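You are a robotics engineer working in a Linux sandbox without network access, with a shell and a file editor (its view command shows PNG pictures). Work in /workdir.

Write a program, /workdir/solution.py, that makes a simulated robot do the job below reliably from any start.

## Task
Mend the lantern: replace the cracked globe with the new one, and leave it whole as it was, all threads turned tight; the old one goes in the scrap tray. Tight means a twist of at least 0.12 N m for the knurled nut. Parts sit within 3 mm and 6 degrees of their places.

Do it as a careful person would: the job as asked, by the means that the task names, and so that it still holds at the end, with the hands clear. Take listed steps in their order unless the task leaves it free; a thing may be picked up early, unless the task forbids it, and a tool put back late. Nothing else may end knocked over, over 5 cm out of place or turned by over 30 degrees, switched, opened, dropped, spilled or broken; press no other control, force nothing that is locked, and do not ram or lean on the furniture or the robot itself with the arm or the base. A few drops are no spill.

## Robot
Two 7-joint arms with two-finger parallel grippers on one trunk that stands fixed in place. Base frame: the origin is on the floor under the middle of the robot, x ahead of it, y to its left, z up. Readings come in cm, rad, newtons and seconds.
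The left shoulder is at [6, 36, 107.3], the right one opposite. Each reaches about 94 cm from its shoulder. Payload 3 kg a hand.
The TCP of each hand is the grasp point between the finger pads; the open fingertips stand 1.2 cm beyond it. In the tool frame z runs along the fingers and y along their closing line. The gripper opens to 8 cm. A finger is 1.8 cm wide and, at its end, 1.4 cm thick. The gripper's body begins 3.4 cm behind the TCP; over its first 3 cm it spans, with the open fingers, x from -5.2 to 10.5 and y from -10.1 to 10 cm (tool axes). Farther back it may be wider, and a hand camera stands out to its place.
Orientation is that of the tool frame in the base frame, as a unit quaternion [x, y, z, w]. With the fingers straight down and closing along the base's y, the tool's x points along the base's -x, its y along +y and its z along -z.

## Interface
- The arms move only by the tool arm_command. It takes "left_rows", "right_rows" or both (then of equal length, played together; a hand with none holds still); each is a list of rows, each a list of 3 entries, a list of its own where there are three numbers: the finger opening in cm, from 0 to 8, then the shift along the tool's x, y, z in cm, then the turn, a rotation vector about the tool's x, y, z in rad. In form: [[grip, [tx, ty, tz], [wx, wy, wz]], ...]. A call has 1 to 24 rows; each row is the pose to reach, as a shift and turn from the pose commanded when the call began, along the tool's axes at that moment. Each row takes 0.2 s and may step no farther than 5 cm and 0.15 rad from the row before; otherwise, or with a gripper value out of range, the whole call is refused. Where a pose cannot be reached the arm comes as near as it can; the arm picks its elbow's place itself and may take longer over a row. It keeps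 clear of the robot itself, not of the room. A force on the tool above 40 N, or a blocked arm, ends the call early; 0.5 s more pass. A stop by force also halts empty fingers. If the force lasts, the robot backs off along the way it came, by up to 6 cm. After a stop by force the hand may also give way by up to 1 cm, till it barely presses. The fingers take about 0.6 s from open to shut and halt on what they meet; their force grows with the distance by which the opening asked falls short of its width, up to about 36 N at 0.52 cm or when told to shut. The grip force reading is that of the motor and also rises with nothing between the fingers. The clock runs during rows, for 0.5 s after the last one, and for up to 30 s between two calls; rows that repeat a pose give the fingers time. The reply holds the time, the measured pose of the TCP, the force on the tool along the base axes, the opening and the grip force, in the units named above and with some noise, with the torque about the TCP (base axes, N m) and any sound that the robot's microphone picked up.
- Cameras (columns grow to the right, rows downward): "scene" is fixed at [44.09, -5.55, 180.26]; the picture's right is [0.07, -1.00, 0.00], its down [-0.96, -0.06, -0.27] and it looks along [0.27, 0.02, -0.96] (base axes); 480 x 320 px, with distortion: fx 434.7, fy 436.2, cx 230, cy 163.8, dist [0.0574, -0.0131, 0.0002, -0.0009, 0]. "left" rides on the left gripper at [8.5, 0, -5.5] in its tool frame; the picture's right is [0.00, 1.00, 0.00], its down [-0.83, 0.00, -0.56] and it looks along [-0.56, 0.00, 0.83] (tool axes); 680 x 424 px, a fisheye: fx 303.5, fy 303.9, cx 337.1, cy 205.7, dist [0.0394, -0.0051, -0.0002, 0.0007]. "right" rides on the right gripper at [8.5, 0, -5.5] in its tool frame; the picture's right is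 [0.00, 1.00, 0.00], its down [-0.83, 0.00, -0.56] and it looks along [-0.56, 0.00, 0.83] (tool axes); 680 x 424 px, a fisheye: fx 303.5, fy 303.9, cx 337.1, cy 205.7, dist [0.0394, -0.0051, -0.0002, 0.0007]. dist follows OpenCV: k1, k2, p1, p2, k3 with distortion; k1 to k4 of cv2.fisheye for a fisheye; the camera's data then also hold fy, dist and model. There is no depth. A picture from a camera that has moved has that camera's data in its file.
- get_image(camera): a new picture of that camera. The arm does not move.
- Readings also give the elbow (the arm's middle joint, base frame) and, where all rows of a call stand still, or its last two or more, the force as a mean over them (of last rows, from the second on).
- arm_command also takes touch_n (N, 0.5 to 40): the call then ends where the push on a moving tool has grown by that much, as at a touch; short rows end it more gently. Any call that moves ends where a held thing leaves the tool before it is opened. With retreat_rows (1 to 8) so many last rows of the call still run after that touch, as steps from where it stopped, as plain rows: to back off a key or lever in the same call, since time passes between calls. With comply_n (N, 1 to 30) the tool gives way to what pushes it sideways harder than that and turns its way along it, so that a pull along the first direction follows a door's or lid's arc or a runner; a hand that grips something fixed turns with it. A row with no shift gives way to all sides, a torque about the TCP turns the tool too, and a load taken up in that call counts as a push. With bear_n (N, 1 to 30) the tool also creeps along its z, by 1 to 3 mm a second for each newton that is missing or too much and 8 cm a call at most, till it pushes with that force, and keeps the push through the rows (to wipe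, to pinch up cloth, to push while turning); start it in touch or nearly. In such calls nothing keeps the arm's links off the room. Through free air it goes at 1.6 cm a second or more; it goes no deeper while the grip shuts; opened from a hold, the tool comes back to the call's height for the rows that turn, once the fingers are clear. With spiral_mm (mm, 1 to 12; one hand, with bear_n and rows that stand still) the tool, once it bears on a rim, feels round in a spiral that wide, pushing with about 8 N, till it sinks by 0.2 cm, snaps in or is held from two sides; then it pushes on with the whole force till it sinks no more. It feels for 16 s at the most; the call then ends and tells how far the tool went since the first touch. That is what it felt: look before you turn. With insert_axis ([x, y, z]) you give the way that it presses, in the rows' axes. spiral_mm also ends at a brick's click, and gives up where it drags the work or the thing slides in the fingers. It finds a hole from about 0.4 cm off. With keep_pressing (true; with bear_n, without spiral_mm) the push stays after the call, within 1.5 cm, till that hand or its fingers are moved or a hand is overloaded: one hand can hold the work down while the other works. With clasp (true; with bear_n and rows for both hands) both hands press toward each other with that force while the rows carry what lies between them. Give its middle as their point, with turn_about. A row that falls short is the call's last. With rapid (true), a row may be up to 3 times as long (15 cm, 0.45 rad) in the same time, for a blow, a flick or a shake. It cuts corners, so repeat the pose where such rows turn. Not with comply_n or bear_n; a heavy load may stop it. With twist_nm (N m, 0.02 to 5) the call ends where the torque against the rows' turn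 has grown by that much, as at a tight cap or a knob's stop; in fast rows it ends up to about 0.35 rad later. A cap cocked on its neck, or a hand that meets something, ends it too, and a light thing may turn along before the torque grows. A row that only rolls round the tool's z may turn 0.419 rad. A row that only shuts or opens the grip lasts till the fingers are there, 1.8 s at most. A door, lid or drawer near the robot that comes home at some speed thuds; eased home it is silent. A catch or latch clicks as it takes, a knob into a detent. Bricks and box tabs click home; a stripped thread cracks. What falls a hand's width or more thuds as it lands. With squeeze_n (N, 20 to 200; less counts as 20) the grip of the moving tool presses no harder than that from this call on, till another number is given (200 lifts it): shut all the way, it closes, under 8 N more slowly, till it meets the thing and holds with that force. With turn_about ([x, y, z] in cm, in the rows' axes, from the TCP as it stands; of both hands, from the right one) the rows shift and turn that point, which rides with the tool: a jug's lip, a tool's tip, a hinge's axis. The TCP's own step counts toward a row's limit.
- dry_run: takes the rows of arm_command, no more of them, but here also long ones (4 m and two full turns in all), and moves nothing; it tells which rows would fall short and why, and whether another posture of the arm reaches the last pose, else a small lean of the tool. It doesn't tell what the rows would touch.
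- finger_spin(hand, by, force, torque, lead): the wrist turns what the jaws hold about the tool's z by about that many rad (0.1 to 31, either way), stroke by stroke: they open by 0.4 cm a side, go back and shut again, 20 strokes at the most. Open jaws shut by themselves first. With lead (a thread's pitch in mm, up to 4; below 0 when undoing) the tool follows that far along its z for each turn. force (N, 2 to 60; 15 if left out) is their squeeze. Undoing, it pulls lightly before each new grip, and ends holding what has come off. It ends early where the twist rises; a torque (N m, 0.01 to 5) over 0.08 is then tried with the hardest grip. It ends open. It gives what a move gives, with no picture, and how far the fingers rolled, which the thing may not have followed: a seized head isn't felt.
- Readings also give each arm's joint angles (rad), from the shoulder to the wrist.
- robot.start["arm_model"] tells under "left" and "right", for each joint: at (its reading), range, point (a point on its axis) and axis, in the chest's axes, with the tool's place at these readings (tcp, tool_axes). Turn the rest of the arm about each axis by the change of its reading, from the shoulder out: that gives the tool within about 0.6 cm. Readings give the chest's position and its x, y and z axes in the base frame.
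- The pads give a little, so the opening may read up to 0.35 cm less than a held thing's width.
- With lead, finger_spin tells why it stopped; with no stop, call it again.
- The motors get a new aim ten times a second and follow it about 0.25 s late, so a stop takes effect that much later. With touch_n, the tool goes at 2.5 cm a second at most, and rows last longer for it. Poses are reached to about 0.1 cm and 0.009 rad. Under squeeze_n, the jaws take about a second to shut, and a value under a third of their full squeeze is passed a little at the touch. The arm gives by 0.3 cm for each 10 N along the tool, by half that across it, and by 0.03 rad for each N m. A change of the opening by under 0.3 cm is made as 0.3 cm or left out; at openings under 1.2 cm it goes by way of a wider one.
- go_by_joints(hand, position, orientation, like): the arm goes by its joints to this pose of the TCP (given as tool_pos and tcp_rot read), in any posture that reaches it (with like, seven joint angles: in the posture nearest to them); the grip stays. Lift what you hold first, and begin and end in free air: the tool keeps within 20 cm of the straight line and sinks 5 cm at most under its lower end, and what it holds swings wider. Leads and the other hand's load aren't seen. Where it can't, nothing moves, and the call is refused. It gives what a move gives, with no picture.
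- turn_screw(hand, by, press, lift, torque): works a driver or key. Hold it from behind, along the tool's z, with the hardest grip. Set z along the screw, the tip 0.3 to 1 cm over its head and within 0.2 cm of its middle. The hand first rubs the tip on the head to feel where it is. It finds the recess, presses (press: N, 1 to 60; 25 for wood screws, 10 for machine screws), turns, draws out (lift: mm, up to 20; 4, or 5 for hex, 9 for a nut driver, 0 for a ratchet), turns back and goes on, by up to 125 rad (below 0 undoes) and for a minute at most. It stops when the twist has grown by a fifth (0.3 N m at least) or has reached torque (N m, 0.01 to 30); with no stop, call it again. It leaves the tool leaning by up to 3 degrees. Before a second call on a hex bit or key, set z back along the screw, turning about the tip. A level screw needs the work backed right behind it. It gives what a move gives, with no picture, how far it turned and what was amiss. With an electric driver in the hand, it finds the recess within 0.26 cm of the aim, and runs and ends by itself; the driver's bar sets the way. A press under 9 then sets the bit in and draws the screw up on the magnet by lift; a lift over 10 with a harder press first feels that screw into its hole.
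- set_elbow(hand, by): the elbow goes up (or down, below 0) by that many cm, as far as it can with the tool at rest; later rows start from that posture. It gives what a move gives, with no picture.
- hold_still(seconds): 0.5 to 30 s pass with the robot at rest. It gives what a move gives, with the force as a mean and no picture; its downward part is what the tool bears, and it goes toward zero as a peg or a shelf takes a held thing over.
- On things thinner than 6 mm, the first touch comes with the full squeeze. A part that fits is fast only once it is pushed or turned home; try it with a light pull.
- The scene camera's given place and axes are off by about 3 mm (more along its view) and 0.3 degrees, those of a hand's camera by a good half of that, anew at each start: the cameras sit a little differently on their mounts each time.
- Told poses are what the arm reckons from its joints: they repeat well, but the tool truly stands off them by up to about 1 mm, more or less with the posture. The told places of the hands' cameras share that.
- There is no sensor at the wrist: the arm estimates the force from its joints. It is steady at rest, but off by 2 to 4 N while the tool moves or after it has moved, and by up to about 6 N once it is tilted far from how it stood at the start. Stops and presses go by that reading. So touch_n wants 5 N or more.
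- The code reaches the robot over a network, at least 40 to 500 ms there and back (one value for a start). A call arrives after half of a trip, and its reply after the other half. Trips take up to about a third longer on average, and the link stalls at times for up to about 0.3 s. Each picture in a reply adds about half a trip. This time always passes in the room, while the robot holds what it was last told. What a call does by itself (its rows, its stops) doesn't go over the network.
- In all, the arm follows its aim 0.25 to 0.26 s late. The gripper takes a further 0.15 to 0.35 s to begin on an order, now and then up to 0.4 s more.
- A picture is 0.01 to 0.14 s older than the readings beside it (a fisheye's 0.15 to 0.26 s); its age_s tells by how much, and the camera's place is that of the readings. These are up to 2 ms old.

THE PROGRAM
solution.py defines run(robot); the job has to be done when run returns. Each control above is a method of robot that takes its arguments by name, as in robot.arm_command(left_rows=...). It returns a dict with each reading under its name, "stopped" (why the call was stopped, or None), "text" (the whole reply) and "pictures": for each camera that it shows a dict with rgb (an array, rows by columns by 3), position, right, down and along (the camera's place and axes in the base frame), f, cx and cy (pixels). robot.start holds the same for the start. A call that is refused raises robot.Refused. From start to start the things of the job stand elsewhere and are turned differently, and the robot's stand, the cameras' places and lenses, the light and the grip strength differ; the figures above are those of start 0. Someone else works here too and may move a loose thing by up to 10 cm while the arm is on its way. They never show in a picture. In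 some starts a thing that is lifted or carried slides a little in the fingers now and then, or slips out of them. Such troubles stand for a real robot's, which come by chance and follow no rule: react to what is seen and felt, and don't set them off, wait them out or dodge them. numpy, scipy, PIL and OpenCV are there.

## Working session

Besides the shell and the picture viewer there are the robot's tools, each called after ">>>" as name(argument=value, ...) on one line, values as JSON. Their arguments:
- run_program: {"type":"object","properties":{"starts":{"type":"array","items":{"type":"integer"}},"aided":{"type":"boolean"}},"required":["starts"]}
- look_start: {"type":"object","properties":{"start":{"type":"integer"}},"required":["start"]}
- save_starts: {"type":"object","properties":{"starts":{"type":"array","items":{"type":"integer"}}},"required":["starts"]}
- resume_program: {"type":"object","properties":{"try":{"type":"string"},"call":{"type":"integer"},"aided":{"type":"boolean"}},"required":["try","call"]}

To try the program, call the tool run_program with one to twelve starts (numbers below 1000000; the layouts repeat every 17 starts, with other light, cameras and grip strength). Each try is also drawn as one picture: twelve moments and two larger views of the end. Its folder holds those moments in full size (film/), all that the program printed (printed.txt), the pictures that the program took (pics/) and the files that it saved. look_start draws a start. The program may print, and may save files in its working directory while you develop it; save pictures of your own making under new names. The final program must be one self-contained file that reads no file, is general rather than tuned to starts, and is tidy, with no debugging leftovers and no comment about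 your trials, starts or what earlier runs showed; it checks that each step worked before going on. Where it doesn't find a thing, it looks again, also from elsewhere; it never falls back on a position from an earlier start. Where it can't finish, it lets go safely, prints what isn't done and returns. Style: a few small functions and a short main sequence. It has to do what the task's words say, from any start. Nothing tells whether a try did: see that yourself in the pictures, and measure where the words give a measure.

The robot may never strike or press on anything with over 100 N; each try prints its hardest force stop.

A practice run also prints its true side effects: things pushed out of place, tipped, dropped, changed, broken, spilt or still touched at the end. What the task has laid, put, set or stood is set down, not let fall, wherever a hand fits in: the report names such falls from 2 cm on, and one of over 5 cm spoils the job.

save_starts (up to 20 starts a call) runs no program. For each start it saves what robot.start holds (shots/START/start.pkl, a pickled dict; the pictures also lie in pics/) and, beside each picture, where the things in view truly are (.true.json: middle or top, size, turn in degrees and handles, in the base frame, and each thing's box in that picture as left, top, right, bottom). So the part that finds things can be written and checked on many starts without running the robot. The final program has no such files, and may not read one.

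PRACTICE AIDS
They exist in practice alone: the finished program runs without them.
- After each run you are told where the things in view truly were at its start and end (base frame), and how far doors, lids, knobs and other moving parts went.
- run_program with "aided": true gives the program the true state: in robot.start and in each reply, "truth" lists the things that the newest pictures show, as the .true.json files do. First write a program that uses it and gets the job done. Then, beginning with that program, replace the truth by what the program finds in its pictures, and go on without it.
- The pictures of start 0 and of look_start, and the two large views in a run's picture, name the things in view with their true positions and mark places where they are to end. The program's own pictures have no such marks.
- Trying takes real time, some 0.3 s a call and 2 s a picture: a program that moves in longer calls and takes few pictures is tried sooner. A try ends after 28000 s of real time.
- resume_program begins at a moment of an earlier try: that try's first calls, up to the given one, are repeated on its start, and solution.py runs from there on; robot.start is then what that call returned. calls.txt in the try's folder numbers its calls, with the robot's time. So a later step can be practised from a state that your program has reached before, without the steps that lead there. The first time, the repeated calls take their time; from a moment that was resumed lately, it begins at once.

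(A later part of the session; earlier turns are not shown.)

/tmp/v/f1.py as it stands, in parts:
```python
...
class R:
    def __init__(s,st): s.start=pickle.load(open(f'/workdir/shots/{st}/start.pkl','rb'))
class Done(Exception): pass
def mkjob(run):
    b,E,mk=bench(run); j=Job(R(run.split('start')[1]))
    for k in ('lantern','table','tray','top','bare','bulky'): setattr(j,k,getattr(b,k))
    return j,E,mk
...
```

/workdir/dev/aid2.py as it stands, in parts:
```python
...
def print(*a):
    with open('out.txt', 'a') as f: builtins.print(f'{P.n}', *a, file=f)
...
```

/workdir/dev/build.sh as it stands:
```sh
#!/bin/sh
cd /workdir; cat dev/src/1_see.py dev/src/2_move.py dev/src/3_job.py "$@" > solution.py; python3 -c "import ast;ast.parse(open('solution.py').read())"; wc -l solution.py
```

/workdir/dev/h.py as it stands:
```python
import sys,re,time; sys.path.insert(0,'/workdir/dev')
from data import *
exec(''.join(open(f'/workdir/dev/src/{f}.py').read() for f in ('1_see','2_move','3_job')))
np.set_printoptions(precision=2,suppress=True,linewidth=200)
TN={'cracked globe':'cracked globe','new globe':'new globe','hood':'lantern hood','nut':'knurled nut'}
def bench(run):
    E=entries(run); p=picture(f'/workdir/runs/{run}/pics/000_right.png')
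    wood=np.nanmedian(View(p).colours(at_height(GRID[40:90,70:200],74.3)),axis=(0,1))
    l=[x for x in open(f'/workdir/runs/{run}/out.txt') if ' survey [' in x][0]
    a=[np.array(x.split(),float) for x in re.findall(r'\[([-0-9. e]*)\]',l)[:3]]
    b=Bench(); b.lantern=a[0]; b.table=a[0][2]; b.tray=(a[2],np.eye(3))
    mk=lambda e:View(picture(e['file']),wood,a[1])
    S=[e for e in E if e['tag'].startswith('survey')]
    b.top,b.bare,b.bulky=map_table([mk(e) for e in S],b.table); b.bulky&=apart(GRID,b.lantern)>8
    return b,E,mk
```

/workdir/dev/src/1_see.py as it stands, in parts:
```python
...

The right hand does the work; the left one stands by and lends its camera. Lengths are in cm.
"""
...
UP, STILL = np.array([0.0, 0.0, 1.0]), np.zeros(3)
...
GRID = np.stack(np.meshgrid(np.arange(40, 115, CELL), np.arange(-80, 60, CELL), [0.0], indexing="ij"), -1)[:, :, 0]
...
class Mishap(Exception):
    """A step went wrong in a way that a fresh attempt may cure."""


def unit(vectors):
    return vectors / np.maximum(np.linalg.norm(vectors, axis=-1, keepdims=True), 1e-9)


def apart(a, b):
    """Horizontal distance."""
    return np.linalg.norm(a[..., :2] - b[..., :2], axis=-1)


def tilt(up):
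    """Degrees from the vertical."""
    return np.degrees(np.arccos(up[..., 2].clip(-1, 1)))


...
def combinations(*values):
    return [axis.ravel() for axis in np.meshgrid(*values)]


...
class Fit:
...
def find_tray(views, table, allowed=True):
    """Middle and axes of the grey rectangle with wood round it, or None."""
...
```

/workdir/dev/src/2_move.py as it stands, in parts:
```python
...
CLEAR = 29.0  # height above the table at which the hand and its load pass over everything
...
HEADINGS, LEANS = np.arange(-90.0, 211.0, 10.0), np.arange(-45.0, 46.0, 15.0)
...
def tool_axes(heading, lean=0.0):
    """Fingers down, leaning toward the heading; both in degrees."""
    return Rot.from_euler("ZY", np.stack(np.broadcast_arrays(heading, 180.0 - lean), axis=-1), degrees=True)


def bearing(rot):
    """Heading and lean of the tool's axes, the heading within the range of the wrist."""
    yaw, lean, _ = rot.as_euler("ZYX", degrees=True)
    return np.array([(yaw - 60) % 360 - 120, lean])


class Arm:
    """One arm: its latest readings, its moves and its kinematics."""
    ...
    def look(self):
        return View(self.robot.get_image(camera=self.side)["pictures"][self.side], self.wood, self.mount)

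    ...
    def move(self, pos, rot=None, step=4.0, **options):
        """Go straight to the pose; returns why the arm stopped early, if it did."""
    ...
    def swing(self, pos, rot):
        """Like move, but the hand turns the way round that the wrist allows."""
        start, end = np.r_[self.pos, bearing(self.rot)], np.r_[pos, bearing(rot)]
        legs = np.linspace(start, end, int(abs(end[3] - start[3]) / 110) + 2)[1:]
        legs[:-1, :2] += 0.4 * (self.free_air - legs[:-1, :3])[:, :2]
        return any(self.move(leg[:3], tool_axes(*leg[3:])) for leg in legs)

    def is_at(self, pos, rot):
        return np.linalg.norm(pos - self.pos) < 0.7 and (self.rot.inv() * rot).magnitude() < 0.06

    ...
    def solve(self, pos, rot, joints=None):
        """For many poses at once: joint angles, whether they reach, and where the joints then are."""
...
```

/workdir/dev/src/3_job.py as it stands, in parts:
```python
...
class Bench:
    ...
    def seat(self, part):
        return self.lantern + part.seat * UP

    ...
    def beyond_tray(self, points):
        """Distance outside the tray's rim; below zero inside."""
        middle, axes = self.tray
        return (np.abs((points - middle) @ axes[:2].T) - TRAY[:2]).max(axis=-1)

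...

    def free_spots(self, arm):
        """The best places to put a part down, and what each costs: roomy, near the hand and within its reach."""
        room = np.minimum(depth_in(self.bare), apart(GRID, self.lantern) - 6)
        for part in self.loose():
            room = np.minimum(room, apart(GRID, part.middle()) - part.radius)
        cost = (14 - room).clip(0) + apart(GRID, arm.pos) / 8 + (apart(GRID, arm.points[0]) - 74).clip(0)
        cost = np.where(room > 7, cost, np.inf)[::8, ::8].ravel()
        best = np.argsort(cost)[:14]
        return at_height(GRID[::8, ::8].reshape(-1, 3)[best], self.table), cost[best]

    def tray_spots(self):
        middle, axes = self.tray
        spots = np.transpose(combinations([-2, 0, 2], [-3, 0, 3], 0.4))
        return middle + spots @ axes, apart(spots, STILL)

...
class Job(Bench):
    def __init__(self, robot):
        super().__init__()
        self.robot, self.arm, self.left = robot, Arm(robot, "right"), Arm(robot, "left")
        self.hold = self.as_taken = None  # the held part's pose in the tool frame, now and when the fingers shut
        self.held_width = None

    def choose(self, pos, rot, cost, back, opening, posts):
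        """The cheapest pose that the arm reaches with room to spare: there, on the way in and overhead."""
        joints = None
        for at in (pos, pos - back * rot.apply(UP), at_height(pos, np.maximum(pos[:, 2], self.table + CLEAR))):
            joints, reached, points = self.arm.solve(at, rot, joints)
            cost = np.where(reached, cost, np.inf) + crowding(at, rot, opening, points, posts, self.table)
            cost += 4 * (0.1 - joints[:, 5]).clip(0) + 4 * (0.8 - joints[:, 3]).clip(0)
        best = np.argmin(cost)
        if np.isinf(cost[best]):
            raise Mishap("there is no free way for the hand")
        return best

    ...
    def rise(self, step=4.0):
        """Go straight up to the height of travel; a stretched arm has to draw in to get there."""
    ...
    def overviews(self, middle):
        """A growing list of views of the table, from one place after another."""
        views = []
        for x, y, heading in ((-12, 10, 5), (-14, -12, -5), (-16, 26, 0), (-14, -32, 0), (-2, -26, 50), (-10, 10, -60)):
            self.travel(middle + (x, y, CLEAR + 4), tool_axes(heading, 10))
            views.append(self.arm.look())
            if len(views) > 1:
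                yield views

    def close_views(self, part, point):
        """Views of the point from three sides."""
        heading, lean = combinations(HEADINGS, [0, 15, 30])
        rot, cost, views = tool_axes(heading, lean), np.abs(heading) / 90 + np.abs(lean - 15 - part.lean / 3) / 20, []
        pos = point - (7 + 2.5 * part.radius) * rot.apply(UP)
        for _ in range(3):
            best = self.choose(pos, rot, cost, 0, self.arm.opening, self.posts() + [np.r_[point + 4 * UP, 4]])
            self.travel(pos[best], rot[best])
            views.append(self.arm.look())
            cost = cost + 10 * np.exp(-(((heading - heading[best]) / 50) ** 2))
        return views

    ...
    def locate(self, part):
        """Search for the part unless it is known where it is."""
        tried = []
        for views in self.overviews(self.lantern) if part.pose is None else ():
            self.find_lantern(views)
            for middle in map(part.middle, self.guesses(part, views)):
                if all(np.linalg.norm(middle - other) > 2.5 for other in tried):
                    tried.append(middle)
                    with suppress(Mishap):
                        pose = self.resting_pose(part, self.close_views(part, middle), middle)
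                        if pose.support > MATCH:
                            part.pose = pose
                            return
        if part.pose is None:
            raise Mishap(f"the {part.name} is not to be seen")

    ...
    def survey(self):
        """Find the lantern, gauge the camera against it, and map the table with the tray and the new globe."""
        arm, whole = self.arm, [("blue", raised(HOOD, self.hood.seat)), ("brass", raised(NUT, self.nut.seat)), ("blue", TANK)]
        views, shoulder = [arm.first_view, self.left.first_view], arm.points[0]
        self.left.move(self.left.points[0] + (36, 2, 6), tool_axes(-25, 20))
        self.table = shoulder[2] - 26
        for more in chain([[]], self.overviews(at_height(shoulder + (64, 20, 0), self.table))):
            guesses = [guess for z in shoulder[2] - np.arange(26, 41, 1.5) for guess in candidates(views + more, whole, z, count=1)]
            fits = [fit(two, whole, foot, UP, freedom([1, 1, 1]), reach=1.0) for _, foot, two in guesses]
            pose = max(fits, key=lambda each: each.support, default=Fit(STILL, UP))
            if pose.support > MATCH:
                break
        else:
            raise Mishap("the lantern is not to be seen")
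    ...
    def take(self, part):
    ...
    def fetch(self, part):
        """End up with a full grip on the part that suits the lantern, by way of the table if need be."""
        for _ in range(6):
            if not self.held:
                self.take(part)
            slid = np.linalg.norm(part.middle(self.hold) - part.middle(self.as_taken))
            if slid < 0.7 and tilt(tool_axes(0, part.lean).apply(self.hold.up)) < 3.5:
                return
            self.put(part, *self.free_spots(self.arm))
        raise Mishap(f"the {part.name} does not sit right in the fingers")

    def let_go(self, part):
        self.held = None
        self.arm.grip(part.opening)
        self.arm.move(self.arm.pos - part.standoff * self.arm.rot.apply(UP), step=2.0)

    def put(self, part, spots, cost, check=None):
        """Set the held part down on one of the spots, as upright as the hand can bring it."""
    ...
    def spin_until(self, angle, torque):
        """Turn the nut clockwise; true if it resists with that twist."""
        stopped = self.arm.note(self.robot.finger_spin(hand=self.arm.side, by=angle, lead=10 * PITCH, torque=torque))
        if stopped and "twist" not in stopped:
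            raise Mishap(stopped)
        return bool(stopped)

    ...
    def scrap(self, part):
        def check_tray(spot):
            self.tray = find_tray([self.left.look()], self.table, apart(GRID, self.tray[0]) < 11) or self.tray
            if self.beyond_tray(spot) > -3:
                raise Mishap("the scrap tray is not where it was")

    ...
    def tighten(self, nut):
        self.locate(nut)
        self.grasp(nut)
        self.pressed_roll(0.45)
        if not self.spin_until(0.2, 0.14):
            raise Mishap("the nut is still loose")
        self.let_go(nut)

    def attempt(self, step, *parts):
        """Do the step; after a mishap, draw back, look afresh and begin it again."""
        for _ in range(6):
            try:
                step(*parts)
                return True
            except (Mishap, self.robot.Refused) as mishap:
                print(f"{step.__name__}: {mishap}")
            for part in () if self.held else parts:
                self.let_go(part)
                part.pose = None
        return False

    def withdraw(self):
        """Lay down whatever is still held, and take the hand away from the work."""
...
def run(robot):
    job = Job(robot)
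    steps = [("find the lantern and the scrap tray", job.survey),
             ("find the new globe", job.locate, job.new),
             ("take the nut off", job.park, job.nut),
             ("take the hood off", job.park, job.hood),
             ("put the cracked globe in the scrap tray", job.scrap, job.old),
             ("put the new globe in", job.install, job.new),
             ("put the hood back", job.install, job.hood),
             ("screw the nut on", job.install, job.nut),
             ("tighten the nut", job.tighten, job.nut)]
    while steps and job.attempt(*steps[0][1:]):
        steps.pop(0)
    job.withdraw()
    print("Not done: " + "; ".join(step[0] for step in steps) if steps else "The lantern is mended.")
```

```bash
cd /workdir; sed -n 305,315p runs/027_start39/calls.txt; awk '$1>=302 && $1<=361' runs/027_start39/out.txt | cut -c1-200 | grep -v choose; cp solution.py /tmp/v/sol_027.py; cat > solution.py <<'E'
def run(robot):
    def show(tag, r):
        T = {t['name']: t for t in r.get('truth') or []}
        print(tag, r['right_tool_pos'], r['right_force'], r['right_torque'], r['right_width'], r['right_grasp_force'], r.get('fingers rolled'), r['stopped'], {k[:7]: v.get('yaw') for k, v in T.items() if 'nut' in k or k == 'gas lantern'})
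    show('start', robot.start)
    rows = [[0, [0, 0, 0], [0, 0, 0.45 * max(k, 0) / 7]] for k in range(-5, 8)]
    show('pressed', robot.arm_command(right_rows=rows, bear_n=10))
    r = robot.finger_spin(hand='right', by=0.2, lead=1.0, torque=0.14); show('spin', r); print(r['text'][-500:])
    for k in range(2):
        show('spin again', robot.finger_spin(hand='right', by=0.2, lead=1.0, torque=0.14))
    for k in range(2):
        show('spin 0.5', robot.finger_spin(hand='right', by=0.5, lead=1.0, torque=0.14))
    for k in range(2):
        show('spin force 40', robot.finger_spin(hand='right', by=0.3, lead=1.0, torque=0.14, force=40))
E
```

```text
305 681.5 s arm_command
306 681.7 s get_image
307 683.9 s arm_command
308 684.0 s get_image
309 685.0 s arm_command
310 686.8 s arm_command
311 690.0 s arm_command
312 695.6 s finger_spin
313 696.8 s arm_command
314 698.3 s arm_command
315 700.9 s arm_command
302 lantern [ 73.28 -19.14  73.84] err [ 0.08 -0.04]
302 sits nut True [-0.09  0.02  0.24] [ 73.18 -19.12  94.73] tilt 0.3 sup 0.75 err [-0.02 -0.02  0.03] true tilt 0
304 track nut [ 73.21 -19.09  94.71] tilt 0.3 sup 0.65 err [0.01 0.01 0.01] true tilt 0
306 track nut [ 73.19 -19.23  94.69] tilt 0.3 sup 0.85 err [-0.01 -0.13 -0.01] true tilt 0
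308 track nut [ 73.27 -19.17  94.68] tilt 0.3 sup 0.85 err [ 0.07 -0.07 -0.02] true tilt 0
311 pressed 0.45 L [73.2, -19.1, 84.2] -88.0 0 N [73.2, -19.1, 94.7] 333.0 0
312 spin 0.209 [73.37, -19.24, 95.16] L [73.2, -19.1, 84.2] -88.0 0 N [73.2, -19.1, 94.7] 333.0 0
312 tighten: the nut is still loose
314 let_go [698] nut
318 lantern [ 73.27 -19.09  73.84] err [0.07 0.01]
318 guesses nut 2 [([73.2, -19.1, 93.9], 0.62), ([73.2, -19.1, 93.9], 0.61)]
325 resting nut [ 73.17 -19.1   94.91] -> [ 73.22 -19.11  94.64] tilt 1.3 sup 0.81 err [ 0.02 -0.01 -0.06] true tilt 0 [-0.01 -0.02  1.  ]
327 track nut [ 73.28 -19.14  94.63] tilt 1.3 sup 0.75 err [ 0.08 -0.04 -0.07] true tilt 0
329 track nut [ 73.22 -19.16  94.62] tilt 1.3 sup 0.86 err [ 0.02 -0.06 -0.08] true tilt 0
331 track nut [ 73.32 -19.14  94.63] tilt 1.3 sup 0.86 err [ 0.12 -0.04 -0.07] true tilt 0
334 pressed 0.45 L [73.2, -19.1, 84.2] -88.0 0 N [73.2, -19.1, 94.7] 333.0 0
335 spin 0.209 [73.34, -19.27, 95.01] L [73.2, -19.1, 84.2] -88.0 0 N [73.2, -19.1, 94.7] 333.0 0
335 tighten: the nut is still loose
337 let_go [742] nut
341 lantern [ 73.3  -19.17  73.84] err [ 0.1  -0.07]
341 guesses nut 2 [([73.3, -19.2, 93.7], 0.64), ([73.2, -19.2, 93.8], 0.63)]
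348 resting nut [ 73.25 -19.16  94.8 ] -> [ 73.22 -19.09  94.64] tilt 1.2 sup 0.78 err [ 0.02  0.01 -0.06] true tilt 0 [-0.01 -0.02  1.  ]
350 track nut [ 73.41 -19.1   94.63] tilt 1.2 sup 0.75 err [ 0.21  0.   -0.07] true tilt 0
352 track nut [ 73.24 -19.12  94.61] tilt 1.2 sup 0.85 err [ 0.04 -0.02 -0.09] true tilt 0
354 track nut [ 73.27 -19.14  94.61] tilt 1.2 sup 0.82 err [ 0.07 -0.04 -0.09] true tilt 0
357 pressed 0.45 L [73.2, -19.1, 84.2] -88.0 0 N [73.2, -19.1, 94.7] 332.0 0
358 STOP tighten/spin_until the twist at the wrist rose to the torque asked for
358 spin 0.017 [73.36, -19.18, 94.96] L [73.2, -19.1, 84.2] -88.0 0 N [73.2, -19.1, 94.7] 333.0 0
360 let_go [789] nut
361 The lantern is mended.
361 END 791.1 cpu 35 {'new globe': ([73.2, -19.1, 86.6], -109.0, 0), 'lantern hood': ([73.1, -19.2, 91.6], 180.0, 0), 'knurled nut': ([73.2, -19.1, 94.7], -115.0, 0), 'cracked glob': ([73.1, 17.1, 78.
```

>>> resume_program(try="027_start39", call=310, aided=true)

```text
start 39: the program ran to its end; ended at 765 s after 8 calls; force stops 0; side effects: none; picture: runs/028_start39/film.png
truly, at the start (base frame, cm): new globe middle [62.0, -2.6, 77.7], turned -100.0 degrees; lantern hood middle [73.0, -19.0, 91.6], turned -90.0 degrees; knurled nut middle [73.0, -19.0, 94.7], turned -90.0 degrees; cracked globe middle [73.0, -19.0, 86.6], turned -90.0 degrees; scrap tray top [73.0, 17.0, 74.4], turned -90.0 degrees; scrap tray middle [73.0, 17.0, 75.7], turned -90.0 degrees
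truly, at the end (base frame, cm): new globe middle [73.2, -19.0, 86.6], turned -109.0 degrees; lantern hood middle [73.1, -19.1, 91.6], turned 180.0 degrees; knurled nut middle [73.2, -19.1, 94.7], turned -115.0 degrees; cracked globe middle [73.1, 17.1, 78.1], turned -48.0 degrees; scrap tray top [73.0, 17.0, 74.4], turned -90.0 degrees; gas lantern valve knob middle [68.6, -19.3, 81.2], turned to 0.0 degrees (shut 0.0, open 180.0); gas lantern middle [73.2, -19.1, 84.2], turned -88.0 degrees; gas lantern leaflet middle [103.5, -11.2, 87.3], turned -107.0 degrees; scrap tray middle [73.0, 17.0, 75.7], turned -90.0 degrees
truly, parts that move: gas lantern valve knob turns from 0 (shut) to 180 (open) degrees: 0 at the start, 0 to 0 on the way, 0 at the end
start [73.26, -19.12, 95.34] [-0.4, -1.8, -0.9] [0.23, -0.1, -0.09] 2.39 38.2 None None {'knurled': -106.0, 'gas lan': -88.0}
pressed [73.41, -19.2, 95.16] [-1.9, -1.5, 8.5] [0.12, -0.33, 0.2] 2.41 37.8 None None {'knurled': -115.0, 'gas lan': -88.0}
spin [73.37, -19.23, 95.16] [-1.7, -1.0, 2.5] [0.01, -0.27, -0.07] 3.84 0.1 0.209 None {'knurled': -115.0, 'gas lan': -88.0}
ft_elbow: [-11.89, 40.49, 134.3]
right_tool_pos: [73.37, -19.23, 95.16]
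right_tcp_rot: [0.316, 0.949, 0.0, -0.001]
right_force: [-1.7, -1.0, 2.5]
right_mean force: [-1.64, -0.96, 2.51]
right_torque: [0.01, -0.27, -0.07]
right_width: 3.84
right_grasp_force: 0.1
right_joint angles: [0.307, 0.565, -0.077, 1.576, 0.051, 1.004, 0.857]
right_elbow: [28.9, -29.39, 129.57]
chest position: [0.0, 0.01, 107.29]
chest axes: [[1.0, 0.0, 0.0], [0.0, 1.0, 0.0], [0.0, 0.0, 1.0]]
fingers rolled: 0.209
strokes: 1
spin again [73.36, -19.23, 95.15] [-2.2, -1.5, 1.4] [0.12, -0.29, -0.02] 3.82 0.0 0.017 the twist at the wrist rose to the torque asked for {'knurled': -115.0, 'gas lan': -88.0}
spin again [73.36, -19.28, 95.14] [-0.6, -1.8, -0.6] [0.21, -0.13, 0.0] 3.86 0.1 0.209 None {'knurled': -115.0, 'gas lan': -88.0}
spin 0.5 [73.31, -19.27, 95.12] [-1.4, -1.8, 0.6] [0.24, -0.21, -0.01] 3.86 0.0 0.035 the twist at the wrist rose to the torque asked for {'knurled': -115.0, 'gas lan': -88.0}
spin 0.5 [73.28, -19.31, 95.12] [-2.3, -2.2, -0.7] [0.3, -0.25, -0.05] 3.82 0.0 0.035 the twist at the wrist rose to the torque asked for {'knurled': -115.0, 'gas lan': -88.0}
spin force 40 [73.3, -19.36, 95.12] [-1.0, -0.7, -0.4] [0.0, -0.04, -0.03] 3.8 0.1 0.017 the twist at the wrist rose to the torque asked for {'knurled': -115.0, 'gas lan': -88.0}
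spin force 40 [73.31, -19.39, 95.11] [-1.8, -0.5, -0.3] [0.14, -0.11, 0.04] 3.8 0.1 0.017 the twist at the wrist rose to the torque asked for {'knurled': -115.0, 'gas lan': -88.0}
```

```bash
cd /workdir/runs; f(){ echo "== $1"; awk -v a=$2 -v b=$3 '$1>=a && $1<=b' 027_start$1/out.txt | cut -c1-190; }; f 39 145 176; f 39 234 263; f 35 186 209; f 41 170 215; f 43 40 130 | grep -E 'free|pressed'; f 43 250 270
```

```text
== 39
145 in_hand put hood [ 72.01 -55.95  80.16] tilt 0.5 sup 0.73 err [ 0.01 -0.05 -0.04] true tilt 0 [0.08 0.   3.62]
149 let_go [272] hood
150 track hood [ 72.03 -56.08  75.83] tilt 0.0 sup 0.99 err [ 0.03 -0.08 -0.17] true tilt 0
150 choose grasp [ 73.02 -18.88  89.25] (-30, 45)
154 track cracked globe [ 73.54 -19.29  86.5 ] tilt 0.0 sup 0.44 err [ 0.34 -0.19 -0.1 ] true tilt 0
156 track cracked globe [ 73.58 -19.38  86.49] tilt 0.0 sup 0.44 err [ 0.38 -0.28 -0.11] true tilt 0
158 scrap: the cracked globe is not where it was
160 let_go [290] cracked globe
165 lantern [ 73.38 -19.14  73.84] err [ 0.18 -0.04]
165 guesses cracked globe 2 [([73.5, -19.1, 82.6], 0.47), ([73.4, -19.1, 84.8], 0.28), ([76.1, 15.4, 77.0], 0.23), ([76.0, 15.1, 77.1], 0.22)]
165 choose close_views [ 66.41 -19.12  98.51] (0, 30)
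168 choose close_views [ 74.62 -26.01  98.51] (100, 30)
171 elbow off scrap/locate/close_views 13 [-0.77  0.93  1.11  1.52 -0.3   1.13 -1.48]
172 choose close_views [ 71.01 -12.54  98.51] (-70, 30)
== 39
236 track hood [ 72.07 -56.13  75.87] tilt 0.0 sup 0.95 err [ 0.07 -0.13 -0.13] true tilt 0
238 track hood [ 72.05 -56.09  75.91] tilt 0.0 sup 0.93 err [ 0.05 -0.09 -0.09] true tilt 0
240 track hood [ 72.07 -56.09  75.95] tilt 0.0 sup 0.79 err [ 0.07 -0.09 -0.05] true tilt 0
245 in_hand take hood [ 72.14 -56.18 101.2 ] tilt 0.4 sup 0.71 err [ 0.04 -0.08  0.  ] true tilt 0 [ 0.05 -0.07  3.57]
245 choose side_views [ 73.34 -10.21 102.84] (0, 0)
247 choose side_views [ 73.34 -28.21 102.84] (0, 0)
249 in_hand side_views hood [ 73.28 -28.25 101.11] tilt 0.6 sup 0.65 err [-0.02 -0.05  0.01] true tilt 0 [-0.02 -0.17  3.75]
249 lantern [ 73.38 -19.19  73.84] err [ 0.18 -0.09]
249 choose insert [ 73.37 -19.02  93.19] (0, 0)
251 in_hand insert hood [ 73.44 -19.12 101.14] tilt 0.3 sup 0.68 err [ 0.04 -0.02 -0.06] true tilt 0 [ 0.06 -0.03  3.68]
253 in_hand insert hood [ 73.4  -19.14  97.25] tilt 0.3 sup 0.66 err [-0.   -0.04 -0.05] true tilt 0 [ 0.03 -0.    3.59]
256 STOP install/insert stopped in row 6 (right hand): it sank and bears again, or is held from two sides; the commanded pose is now the measured one
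256 SPIRAL [ 73.33 -19.18  95.83] [73.29, -19.2, 93.21]
256 inserted hood [-0.1   0.    0.18]
258 let_go [458] hood
258 choose side_views [ 72.02 -10.19 102.84] (0, 20)
261 choose side_views [ 72.02 -28.19 102.84] (0, 20)
263 lantern [ 73.42 -19.1   73.84] err [ 0.22 -0.  ]
263 sits hood True [-0.02 -0.08  0.  ] [ 73.39 -19.18  91.44] tilt 0.2 sup 0.86 err [ 0.09  0.02 -0.16] true tilt 0
263 choose grasp [ 72.02 -40.1   75.51] (0, 0)
== 35
187 in_hand take new globe [ 74.37   1.41 100.15] tilt 0.6 sup 0.67 err [-0.03  0.01  0.05] true tilt 0 [ 4.46 -0.02  4.64]
187 choose side_views [ 70.4   -5.02 102.89] (0, 45)
189 choose side_views [ 68.88 -22.39 102.89] (-10, 45)
191 in_hand side_views new globe [ 69.06 -22.47 100.12] tilt 0.8 sup 0.69 err [0.06 0.03 0.02] true tilt 0 [ 4.62 -0.05  4.69]
191 lantern [ 73.26 -14.17  73.89] err [ 0.06 -0.07]
191 choose insert [ 73.24 -14.1   89.37] (-20, 45)
193 in_hand insert new globe [ 73.24 -14.21 100.06] tilt 0.9 sup 0.66 err [-0.06 -0.01  0.06] true tilt 0 [ 4.64 -0.07  4.68]
195 in_hand insert new globe [ 73.38 -14.21  99.02] tilt 0.6 sup 0.67 err [-0.02 -0.01  0.02] true tilt 0 [ 4.6  -0.05  4.64]
197 in_hand insert new globe [ 73.3  -14.14  93.07] tilt 0.2 sup 0.57 err [-0.1  -0.04  0.07] true tilt 0 [ 4.55 -0.07  4.63]
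199 in_hand insert new globe [ 73.2 -14.1  88.5] tilt 0.2 sup 0.62 err [-0.1  0.  -0. ] true tilt 0 [4.58 0.03 4.61]
202 SPIRAL [ 73.23 -14.18  89.98] [73.12, -13.94, 89.45]
202 inserted new globe [-0.1   0.19  0.16]
204 let_go [385] new globe
204 choose side_views [ 71.9   -5.17 102.89] (0, 20)
207 choose side_views [ 71.9  -23.17 102.89] (0, 20)
209 lantern [ 73.4  -14.24  73.89] err [ 0.1  -0.04]
209 sits new globe True [-0.    0.13  0.14] [ 73.38 -14.11  86.68] tilt 0.3 sup 0.43 err [ 0.18 -0.01  0.08] true tilt 0
209 choose grasp [ 71.99 -52.01  77.6 ] (0, 0)
== 41
173 track cracked globe [73.16 -8.99 86.56] tilt 0.0 sup 0.52 err [ 0.06 -0.09 -0.04] true tilt 0
175 track cracked globe [73.01 -8.88 86.55] tilt 0.0 sup 0.50 err [-0.09  0.02 -0.05] true tilt 0
177 track cracked globe [72.73 -8.71 86.56] tilt 0.0 sup 0.53 err [-0.37  0.19 -0.04] true tilt 0
181 STOP scrap/take/rise/move stopped in row 5 (right hand): the held thing left the tool; the commanded pose is now the measured one
181 scrap: the cracked globe slipped out of the fingers
183 let_go [324] cracked globe
187 lantern [72.82 -9.   73.9 ] err [-0.28  0.  ]
187 guesses cracked globe 2 [([72.9, -9.1, 82.8], 0.44), ([72.8, -9.1, 83.6], 0.41)]
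187 choose close_views [65.82 -9.07 98.66] (0, 30)
190 choose close_views [ 74.04 -15.97  98.66] (100, 30)
193 elbow off scrap/locate/close_views 14 [-0.66  1.03  1.21  1.49 -0.47  1.11 -1.28]
194 choose close_views [ 71.58  -5.67 100.06] (-70, 15)
199 resting cracked globe [72.82 -9.07 86.54] -> [72.99 -9.04 86.6 ] tilt 1.5 sup 0.47 err [-0.01  0.06 -0.  ] true tilt 0 [-0.03 -0.    1.  ]
199 choose grasp [72.72 -8.97 89.36] (-20, 45)
203 track cracked globe [73.06 -9.08 86.6 ] tilt 1.5 sup 0.50 err [0.06 0.02 0.  ] true tilt 0
205 track cracked globe [73.08 -9.05 86.59] tilt 1.5 sup 0.50 err [ 0.08  0.05 -0.01] true tilt 0
207 track cracked globe [72.72 -8.83 86.6 ] tilt 1.5 sup 0.55 err [-0.28  0.27  0.  ] true tilt 0
212 in_hand take cracked globe [ 72.88  -8.99 100.23] tilt 1.5 sup 0.66 err [-0.12  0.11  0.03] true tilt 0 [4.12 0.01 4.94]
212 choose put [69.93 23.89 80.79] (10, 45)
41 pressed -0.8 L [73.0, -19.0, 84.2] -90.0 0 N [73.0, -19.0, 94.7] 32.0 0
48 free False -2.98 rel -0.11 [-0.01  0.02  0.  ] L [73.3, -18.9, 84.3] -89.0 1 N [73.4, -18.7, 94.9] 201.0 1
58 free False -5.08 rel -0.01 [-0.09  0.06  0.04] L [73.3, -19.1, 84.2] -86.0 0 N [73.2, -19.1, 94.9] 127.0 1
68 free False -5.1 rel -0.00 [-0.16 -0.02  0.03] L [73.3, -19.1, 84.3] -84.0 1 N [73.2, -19.1, 95.0] 57.0 1
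78 free False -5.09 rel -0.02 [-0.09 -0.03  0.03] L [73.3, -19.1, 84.3] -83.0 1 N [73.1, -19.0, 95.1] 347.0 1
88 free False -5.08 rel -0.02 [-0.13  0.01  0.02] L [73.3, -19.1, 84.3] -83.0 1 N [73.2, -19.1, 95.1] 277.0 1
98 free False -5.09 rel -0.02 [-0.15 -0.02  0.05] L [73.3, -19.1, 84.3] -82.0 1 N [73.2, -19.1, 95.2] 208.0 1
108 free False -5.09 rel -0.01 [-0.13 -0.03  0.03] L [73.3, -19.1, 84.3] -82.0 1 N [73.2, -19.0, 95.3] 140.0 1
117 free True -5.09 rel 0.31 [-0.06  0.03  0.35] L [73.4, -19.1, 84.2] -82.0 0 N [73.1, -19.1, 95.7] 70.0 0
== 43
251 in_hand side_views nut [ 73.74 -28.06 102.15] tilt 0.4 sup 0.76 err [ 0.04  0.04 -0.15] true tilt 1 [ 0.03 -0.03  1.73]
251 lantern [ 73.51 -19.15  73.76] err [ 0.11 -0.05]
251 choose insert [ 73.47 -19.13  95.09] (100, 0)
253 in_hand insert nut [ 73.42 -19.3  102.11] tilt 0.7 sup 0.82 err [ 0.02 -0.1  -0.19] true tilt 0 [0.16 0.01 1.7 ]
255 in_hand insert nut [ 73.5  -19.2   97.44] tilt 0.7 sup 0.81 err [ 0.   -0.1  -0.16] true tilt 1 [0.11 0.04 1.68]
257 in_hand insert nut [ 73.52 -19.09  95.99] tilt 0.5 sup 0.79 err [ 0.02  0.01 -0.11] true tilt 1 [0.08 0.01 1.68]
259 inserted nut [-0.02 -0.04  0.75]
265 free False 2.94 rel -0.07 [0.02 0.02 0.01] L [73.5, -19.0, 84.2] -82.0 0 N [73.5, -19.0, 95.3] 164.0 0
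266 spin 15.882 [73.57, -19.06, 95.45] L [73.5, -19.0, 84.2] -82.0 0 N [73.5, -19.0, 95.0] 335.0 0
267 spin 15.882 [73.59, -18.99, 95.16] L [73.6, -19.0, 84.2] -82.0 0 N [73.6, -19.0, 94.7] 145.0 0
268 STOP install/screw_down/spin_until the twist at the wrist rose to the torque asked for
268 spin 2.374 [73.56, -19.01, 95.15] L [73.5, -19.0, 84.2] -80.0 0 N [73.5, -19.0, 94.7] 350.0 0
270 let_go [622] nut
270 choose side_views [ 72.14 -10.15 102.77] (0, 20)
```

```bash
cat > /tmp/v/f4.py <<'E'
exec(open('/tmp/v/f1.py').read().split("if __name__")[0])
from scipy.ndimage import shift as ndshift
j,E,mk=mkjob('027_start34'); L0=j.lantern.copy(); T0=j.tray[0].copy(); maps=j.top,j.bare,j.bulky
print('left limits',j.left.limits,'\nright',j.arm.limits)
def place(x,y):
    d=np.array([x-73,y+19,0]); j.lantern=L0+d; j.tray=(T0+d,np.eye(3))
    j.top,j.bare,j.bulky=[ndshift(m.astype(float),d[:2]*2,order=0)>.5 for m in maps]
def plan(f,*a):
    out={}
    def travel(pos,rot): out['b']=bearing(rot); out['p']=pos; raise Done
    j.travel=travel
    try: f(*a)
    except Done: return '%4d,%3d'%tuple(np.round(out['b']))
    except Mishap: return '  ----  '
right,left=j.arm,j.left
for x in (68,73,78,83):
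  for y in (-34,-19,-14,-9,-4):
    place(x,y); j.arm=right; j.held=None
    for p in (j.nut,j.hood,j.old): p.pose=Fit(j.seat(p),UP)
    j.new.pose=None
    sv=[tool_axes(h,l) for h,l,b in ((-50,0,11),(40,0,9),(130,0,11),(30,20,14),(-20,45,16))]
    ok=''.join('y' if right.solve((j.lantern+20*UP-b*r.apply(UP))[None],r)[1][0] else 'N' for r,b in zip(sv,(11,9,11,14,16)))
    ov=''.join('y' if right.solve((j.lantern+(a,b,33))[None],tool_axes(h,10))[1][0] else 'N' for a,b,h in ((-12, 10, 5), (-14, -12, -5), (-16, 26, 0), (-14, -32, 0), (-2, -26, 50), (-10, 10, -60)))
    row=[plan(j.grasp,j.nut)]; j.nut.pose=None; row.append(plan(j.grasp,j.hood)); j.hood.pose=None; row.append(plan(j.grasp,j.old))
    j.held=j.old; j.hold=Fit(np.array([4.5,0,4.6]),tool_axes(0,45).inv().apply(UP))
    row.append(plan(j.put,j.old,*j.tray_spots())); j.arm=left; row.append(plan(j.put,j.old,*j.tray_spots())); j.held=None; j.old.pose=None
    for off in ((11,11),(11,20),(0,20),(-11,11)):
        j.new.pose=Fit(j.lantern+(*off,0),UP); s=''
        for j.arm in (right,left): s+=plan(j.grasp,j.new)+'/'
        row.append(s)
    print((x,y),ok,ov,' | '.join(row),flush=True)
E
cd /tmp/v; python3 f4.py
```

```text
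Traceback (most recent call last):
  File "/tmp/v/f4.py", line 3, in <module>
    j,E,mk=mkjob('027_start34'); L0=j.lantern.copy(); T0=j.tray[0].copy(); maps=j.top,j.bare,j.bulky
           ~~~~~^^^^^^^^^^^^^^^
  File "<string>", line 7, in mkjob
  File "<string>", line 4, in __init__
FileNotFoundError: [Errno 2] No such file or directory: '/workdir/shots/34/start.pkl'
```

```bash
cd /tmp/v; sed -i "s#shots/{st}/start.pkl#shots/{int(st)%17}/start.pkl#" f1.py; python3 f4.py
```

```text
left limits [[-2.86 -1.73 -2.86  0.45 -2.86 -0.58 -3.65]
 [ 2.86  1.73  2.86  3.04  2.86  3.12  2.08]] 
right [[-2.86 -1.73 -2.86  0.45 -2.86 -0.58 -3.65]
 [ 2.86  1.73  2.86  3.04  2.86  3.12  2.08]]
(68, -34) yyyyy yyyyyy    0,  0 |    0,  0 |  -40, 45 |  -10, 45 |   10, 45 |  -30, 45/  ----  / |   20, 45/   0, 45/ |  -20, 45/   0, 45/ |  -50, 45/   0, 45/
(68, -19) yyyyy yyyyyy    0,  0 |    0,  0 |  -30, 45 |   10, 45 |   30, 45 |  -30, 45/ -10, 45/ |    0, 45/  20, 45/ |  -20, 45/  20, 45/ |  -30, 45/  10, 45/
(68, -14) yyyyy yyyyyy    0,  0 |    0,  0 |  -20, 45 |   10, 45 |   90, 45 |  -30, 45/ -10, 45/ |    0, 45/  20, 45/ |  -10, 45/  30, 45/ |  -20, 45/  20, 45/
(68, -9) yyyyy yyyyyy    0,  0 |    0,  0 |  -20, 45 |   10, 45 |   90, 45 |  -30, 45/ -10, 45/ |   10, 45/  20, 45/ |    0, 45/  30, 45/ |    0, 45/  20, 45/
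(68, -4) yyyyy yyyyyN    0,  0 |    0,  0 |  -10, 45 |   30, 45 |   90, 45 |  -30, 45/ -30, 45/ |   10, 45/  20, 45/ |    0, 45/  40, 45/ |   80, 45/  20, 45/
(73, -34) yyyyy yyyyyy    0,  0 |    0,  0 |  -40, 45 |  -10, 45 |   10, 45 |  -30, 45/  ----  / |   20, 45/  ----  / |  -20, 45/   0, 45/ |  -40, 45/   0, 45/
(73, -19) yyyyy yyyyyy    0,  0 |    0,  0 |  -30, 45 |   10, 45 |   30, 45 |  -30, 45/ -30, 45/ |   10, 45/  20, 45/ |  -10, 45/  20, 45/ |  -30, 45/  10, 45/
(73, -14) yyyyy yyyyyy    0,  0 |    0,  0 |  -20, 45 |   10, 45 |   90, 45 |  -30, 45/ -10, 45/ |   10, 45/  20, 45/ |  -10, 45/  20, 45/ |  -20, 45/  20, 45/
(73, -9) yyyyy yyyyyy    0,  0 |    0,  0 |  -20, 45 |   10, 45 |   90, 45 |  -10, 45/ -30, 45/ |   ----  /  20, 45/ |    0, 45/  30, 45/ |  -10, 45/  20, 45/
(73, -4) yyyyy yyyyyy    0,  0 |    0,  0 |  -10, 45 |  210,-30 |   90, 45 |    0, 45/ -30, 45/ |   ----  /  20, 45/ |    0, 45/  30, 45/ |    0, 45/  20, 45/
(78, -34) yyyyy yyyyyy    0,  0 |    0,  0 |  -40, 45 |  -10, 45 |   10, 45 |  -30, 45/  ----  / |   20, 45/  ----  / |  -20, 45/   0, 45/ |  -40, 45/   0, 45/
(78, -19) yyyyy yyyyyy    0,  0 |    0,  0 |  -20, 45 |   10, 45 |   10, 45 |  -10, 45/  ----  / |   ----  / -10, 45/ |  -10, 45/  10, 45/ |  -30, 45/  10, 45/
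(78, -14) yyyyy yyyyyy    0,  0 |    0,  0 |  -20, 45 |   10, 45 |   30, 45 |  -10, 45/  ----  / |   ----  /  10, 45/ |  -10, 45/  20, 45/ |  -20, 45/  20, 45/
(78, -9) yyyyy yyyyyy    0,  0 |    0,  0 |  -10, 45 |  210,-30 |   90, 45 |   ----  / -30, 45/ |   ----  /  20, 45/ |    0, 45/  20, 45/ |  -10, 45/  20, 45/
(78, -4) NyNyy yyNyyy   ----   |    0,  0 |  -10, 45 |   ----   |   90, 45 |   ----  / -30, 45/ |   ----  /  20, 45/ |   10, 45/  30, 45/ |  -10, 45/  20, 45/
(83, -34) yyyyy yyyyyy    0,  0 |    0,  0 |  -30, 45 |  -10, 45 |   10, 45 |  -10, 45/  ----  / |   ----  /  ----  / |  -20, 45/  ----  / |  -40, 45/ -10, 45/
(83, -19) NNNyy yyyyyy   ----   |   ----   |  -20, 45 |   30, 45 |   10, 45 |   ----  /  ----  / |   ----  /  ----  / |  -10, 45/  10, 45/ |  -20, 45/  10, 45/
(83, -14) NNNyy yyyyyy   ----   |   ----   |  -10, 45 |  210,-30 |   10, 45 |   ----  /  ----  / |   ----  /  ----  / |    0, 45/  10, 45/ |  -20, 45/  10, 45/
(83, -9) NNNyy yyNyyy   ----   |   ----   |  -10, 45 |   ----   |   10, 45 |   ----  /  ----  / |   ----  /  ----  / |   20, 45/  20, 45/ |  -10, 45/  20, 45/
(83, -4) NNNyy yyNyyN   ----   |   ----   |    0, 45 |   ----   |   10, 45 |   ----  /  ----  / |   ----  /   0, 45/ |   ----  /  20, 45/ |  -10, 45/  20, 45/
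```

```bash
cd /workdir/dev; python3 - <<'E'
def rep(a,b):
    global s
    assert s.count(a)==1,(s.count(a),a); s=s.replace(a,b)
p='src/1_see.py'; s=open(p).read()
rep('''The right hand does the work; the left one stands by and lends its camera. Lengths are in cm.''',
    '''The right hand does the work; the left one lends its camera and carries what the right cannot reach. Lengths are in cm.''')
rep('''    """A step went wrong in a way that a fresh attempt may cure."""
''','''    """A step went wrong in a way that a fresh attempt may cure."""


class OutOfReach(Mishap):
    """The working hand has no free way to a place; the other one may have."""
''')
open(p,'w').write(s)

p='src/2_move.py'; s=open(p).read()
rep('''    def is_at(self, pos, rot):''','''    def stand_by(self):
        """Wait before the shoulder, with the camera on the table."""
        outward = np.sign(self.points[0, 1])
        self.swing(self.points[0] + (36, 2 * outward, 6), tool_axes(-25 * outward, 20))

    def is_at(self, pos, rot):''')
open(p,'w').write(s)

p='src/3_job.py'; s=open(p).read()
rep('''    def free_spots(self, arm):
        """The best places to put a part down, and what each costs: roomy, near the hand and within its reach."""''',
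'''    def free_spots(self, *arms):
        """The best places to put a part down, and what each costs: roomy, near the hands and within their reach."""''')
rep('''        cost = (14 - room).clip(0) + apart(GRID, arm.pos) / 8 + (apart(GRID, arm.points[0]) - 74).clip(0)
        cost = np.where(room > 7, cost, np.inf)[::8, ::8].ravel()
''','''        cost = sum(apart(GRID, arm.pos) / 8 + (apart(GRID, arm.points[0]) - 74).clip(0) for arm in arms)
        cost = np.where(room > 7, cost + (14 - room).clip(0), np.inf)[::8, ::8].ravel()
''')
rep('''        self.robot, self.arm, self.left = robot, Arm(robot, "right"), Arm(robot, "left")
''','''        self.robot, self.right, self.left = robot, Arm(robot, "right"), Arm(robot, "left")
        self.arm, self.idle = self.right, self.left
''')
rep('''raise Mishap("there is no free way for the hand")''','''raise OutOfReach(f"there is no free way for the {self.arm.side} hand")''')
rep('''            self.travel(middle + (x, y, CLEAR + 4), tool_axes(heading, 10))
''','''            with suppress(Mishap):
                self.travel(middle + (x, y, CLEAR + 4), tool_axes(heading, 10))
''')
rep('''        heading, lean = combinations(HEADINGS, [0, 15, 30])
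        rot, cost, views = tool_axes(heading, lean), np.abs(heading) / 90 + np.abs(lean - 15 - part.lean / 3) / 20, []
        pos = point - (7 + 2.5 * part.radius) * rot.apply(UP)
''','''        heading, lean, farther = combinations(HEADINGS, [0, 15, 30, 45], [0, 10])
        rot, views = tool_axes(heading, lean), []
        pos = point - (7 + 2.5 * part.radius + farther)[:, None] * rot.apply(UP)
        cost = np.abs(heading) / 90 + np.abs(lean - 15 - part.lean / 3) / 20 + farther
''')
rep('''        self.left.move(self.left.points[0] + (36, 2, 6), tool_axes(-25, 20))
''','''        self.left.stand_by()
''')
rep('''            if slid < 0.7 and tilt(tool_axes(0, part.lean).apply(self.hold.up)) < 3.5:
                return
            self.put(part, *self.free_spots(self.arm))
''','''            if self.arm is self.left:
                self.change_to(self.right)
            elif slid > 0.7 or tilt(tool_axes(0, part.lean).apply(self.hold.up)) > 3.5:
                self.put(part, *self.free_spots(self.arm))
            else:
                return
''')
rep('''find_tray([self.left.look()]''','''find_tray([self.idle.look()]''')
rep("self.spin_until(0.2, 0.14)","self.spin_until(0.5, 0.14)")
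i=s.index("    def attempt(self"); k=s.index("def run(robot)")
s=s[:i]+'''    def withdraw(self, *next_arm):
        """Lay down whatever is held, where the next arm can reach it, and take the hand away from the work."""
        if self.held:
            self.put(self.held, *self.free_spots(self.arm, *next_arm))
        self.rise()
        self.arm.stand_by()

    def change_to(self, arm):
        if arm is self.idle:
            self.withdraw(arm)
            self.arm, self.idle = self.idle, self.arm

    def attempt(self, step, *parts):
        """Do the step; after a mishap, draw back, look afresh and begin it again."""
        arm = self.right
        for _ in range(8):
            try:
                self.change_to(arm)
                step(*parts)
                return True
            except OutOfReach as mishap:
                print(f"{step.__name__}: {mishap}")
                arm = self.idle
            except (Mishap, self.robot.Refused) as mishap:
                print(f"{step.__name__}: {mishap}")
                arm = self.right
                for part in () if self.held else parts:
                    self.let_go(part)
                    part.pose = None
        return False


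'''+s[k:]
rep("    job.withdraw()\n","    job.attempt(job.withdraw)\n")
open(p,'w').write(s)
E
cat > x8.py <<'E'


def _run(robot):
    job = Job(robot)
    job.attempt(job.survey); job.attempt(job.locate, job.new)
    far = job.lantern + (11.5, 19, 0)
    job.change_to(job.left); job.take(job.new); job.put(job.new, far[None], np.zeros(1)); job.change_to(job.right)
    job.new.pose = None
    print('FAR', far)
    choose = job.choose
    def limited(pos, rot, cost, *a):
        if job.arm is job.right and job.held is job.old: cost = np.where(job.beyond_tray(pos) < 2, np.inf, cost)
        return choose(pos, rot, cost, *a)
    job.choose = limited
    for s in [(job.locate, job.new), (job.park, job.nut), (job.park, job.hood), (job.scrap, job.old), (job.install, job.new), (job.install, job.hood), (job.install, job.nut), (job.tighten, job.nut), (job.withdraw,)]:
        ok = job.attempt(*s); print('STEP', s[0].__name__, ok)
        if not ok: break
E
./build.sh dev/aid2.py dev/x8.py
```

```text
1057 solution.py
```

>>> run_program(starts=[41,40,50], aided=true)

```text
start 41: the program ran to its end; ended at 745 s after 381 calls; force stops 0; side effects: none; picture: runs/029_start41/film.png
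truly, at the start (base frame, cm): new globe middle [77.8, 5.0, 77.7], turned 20.0 degrees; lantern hood middle [73.0, -9.0, 91.6], turned -90.0 degrees; knurled nut middle [73.0, -9.0, 94.7], turned -90.0 degrees; cracked globe middle [73.0, -9.0, 86.6], turned -90.0 degrees; scrap tray top [73.0, 27.0, 74.4], turned -90.0 degrees; gas lantern valve knob middle [68.4, -9.0, 81.2], turned to 0.0 degrees (shut 0.0, open 180.0); gas lantern middle [73.0, -9.0, 84.2], turned -90.0 degrees
truly, at the end (base frame, cm): new globe middle [73.2, -9.1, 86.6], turned 79.0 degrees; lantern hood middle [73.2, -9.1, 91.6], turned 120.0 degrees; knurled nut middle [66.2, -13.2, 75.3], turned -25.0 degrees; cracked globe middle [72.5, 27.2, 78.1], turned -18.0 degrees; scrap tray top [73.0, 27.0, 74.4], turned -90.0 degrees
truly, parts that move: gas lantern valve knob turns from 0 (shut) to 180 (open) degrees: 0 at the start, 0 to 0 on the way, 0 at the end

start 40: the program ran to its end; ended at 1032 s after 423 calls; force stops 0; side effects: none; picture: runs/029_start40/film.png
truly, at the start (base frame, cm): new globe middle [69.5, 2.5, 77.7], turned 23.0 degrees; lantern hood middle [78.0, -14.0, 91.6], turned -90.0 degrees; knurled nut middle [78.0, -14.0, 94.7], turned -90.0 degrees; cracked globe middle [78.0, -14.0, 86.6], turned -90.0 degrees; scrap tray top [78.0, 22.0, 74.4], turned -90.0 degrees; gas lantern valve knob middle [73.4, -14.0, 81.2], turned to 0.0 degrees (shut 0.0, open 180.0); gas lantern middle [78.0, -14.0, 84.2], turned -90.0 degrees
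truly, at the end (base frame, cm): new globe middle [78.2, -14.1, 86.6], turned -96.0 degrees; lantern hood middle [78.1, -14.1, 91.6], turned -135.0 degrees; knurled nut middle [78.1, -14.0, 94.7], turned -89.0 degrees; cracked globe middle [78.2, 21.9, 78.1], turned 30.0 degrees; scrap tray top [78.0, 22.0, 74.4], turned -90.0 degrees
truly, parts that move: gas lantern valve knob turns from 0 (shut) to 180 (open) degrees: 0 at the start, 0 to 0 on the way, 0 at the end

start 50: the program ran to its end; ended at 138 s after 70 calls; force stops 0; side effects: lantern globe is still touched; picture: runs/029_start50/film.png
truly, at the start (base frame, cm): new globe middle [78.9, -4.8, 77.7], turned 86.0 degrees; lantern hood middle [78.0, -19.0, 91.6], turned -90.0 degrees; knurled nut middle [78.0, -19.0, 94.7], turned -90.0 degrees; cracked globe middle [78.0, -19.0, 86.6], turned -90.0 degrees; scrap tray top [78.0, 17.0, 74.4], turned -90.0 degrees; gas lantern valve knob middle [73.4, -19.0, 81.2], turned to 0.0 degrees (shut 0.0, open 180.0); gas lantern middle [78.0, -19.0, 84.2], turned -90.0 degrees
truly, at the end (base frame, cm): new globe middle [66.7, 20.4, 100.9], turned -89.0 degrees; lantern hood middle [78.0, -19.0, 91.6], turned -90.0 degrees; knurled nut middle [78.0, -19.0, 94.7], turned -90.0 degrees; cracked globe middle [78.0, -19.0, 86.6], turned -90.0 degrees; scrap tray top [78.0, 17.0, 74.4], turned -90.0 degrees; scrap tray middle [78.0, 17.0, 75.7], turned -90.0 degrees
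truly, parts that move: gas lantern valve knob turns from 0 (shut) to 180 (open) degrees: 0 at the start, 0 to 0 on the way, 0 at the end
```

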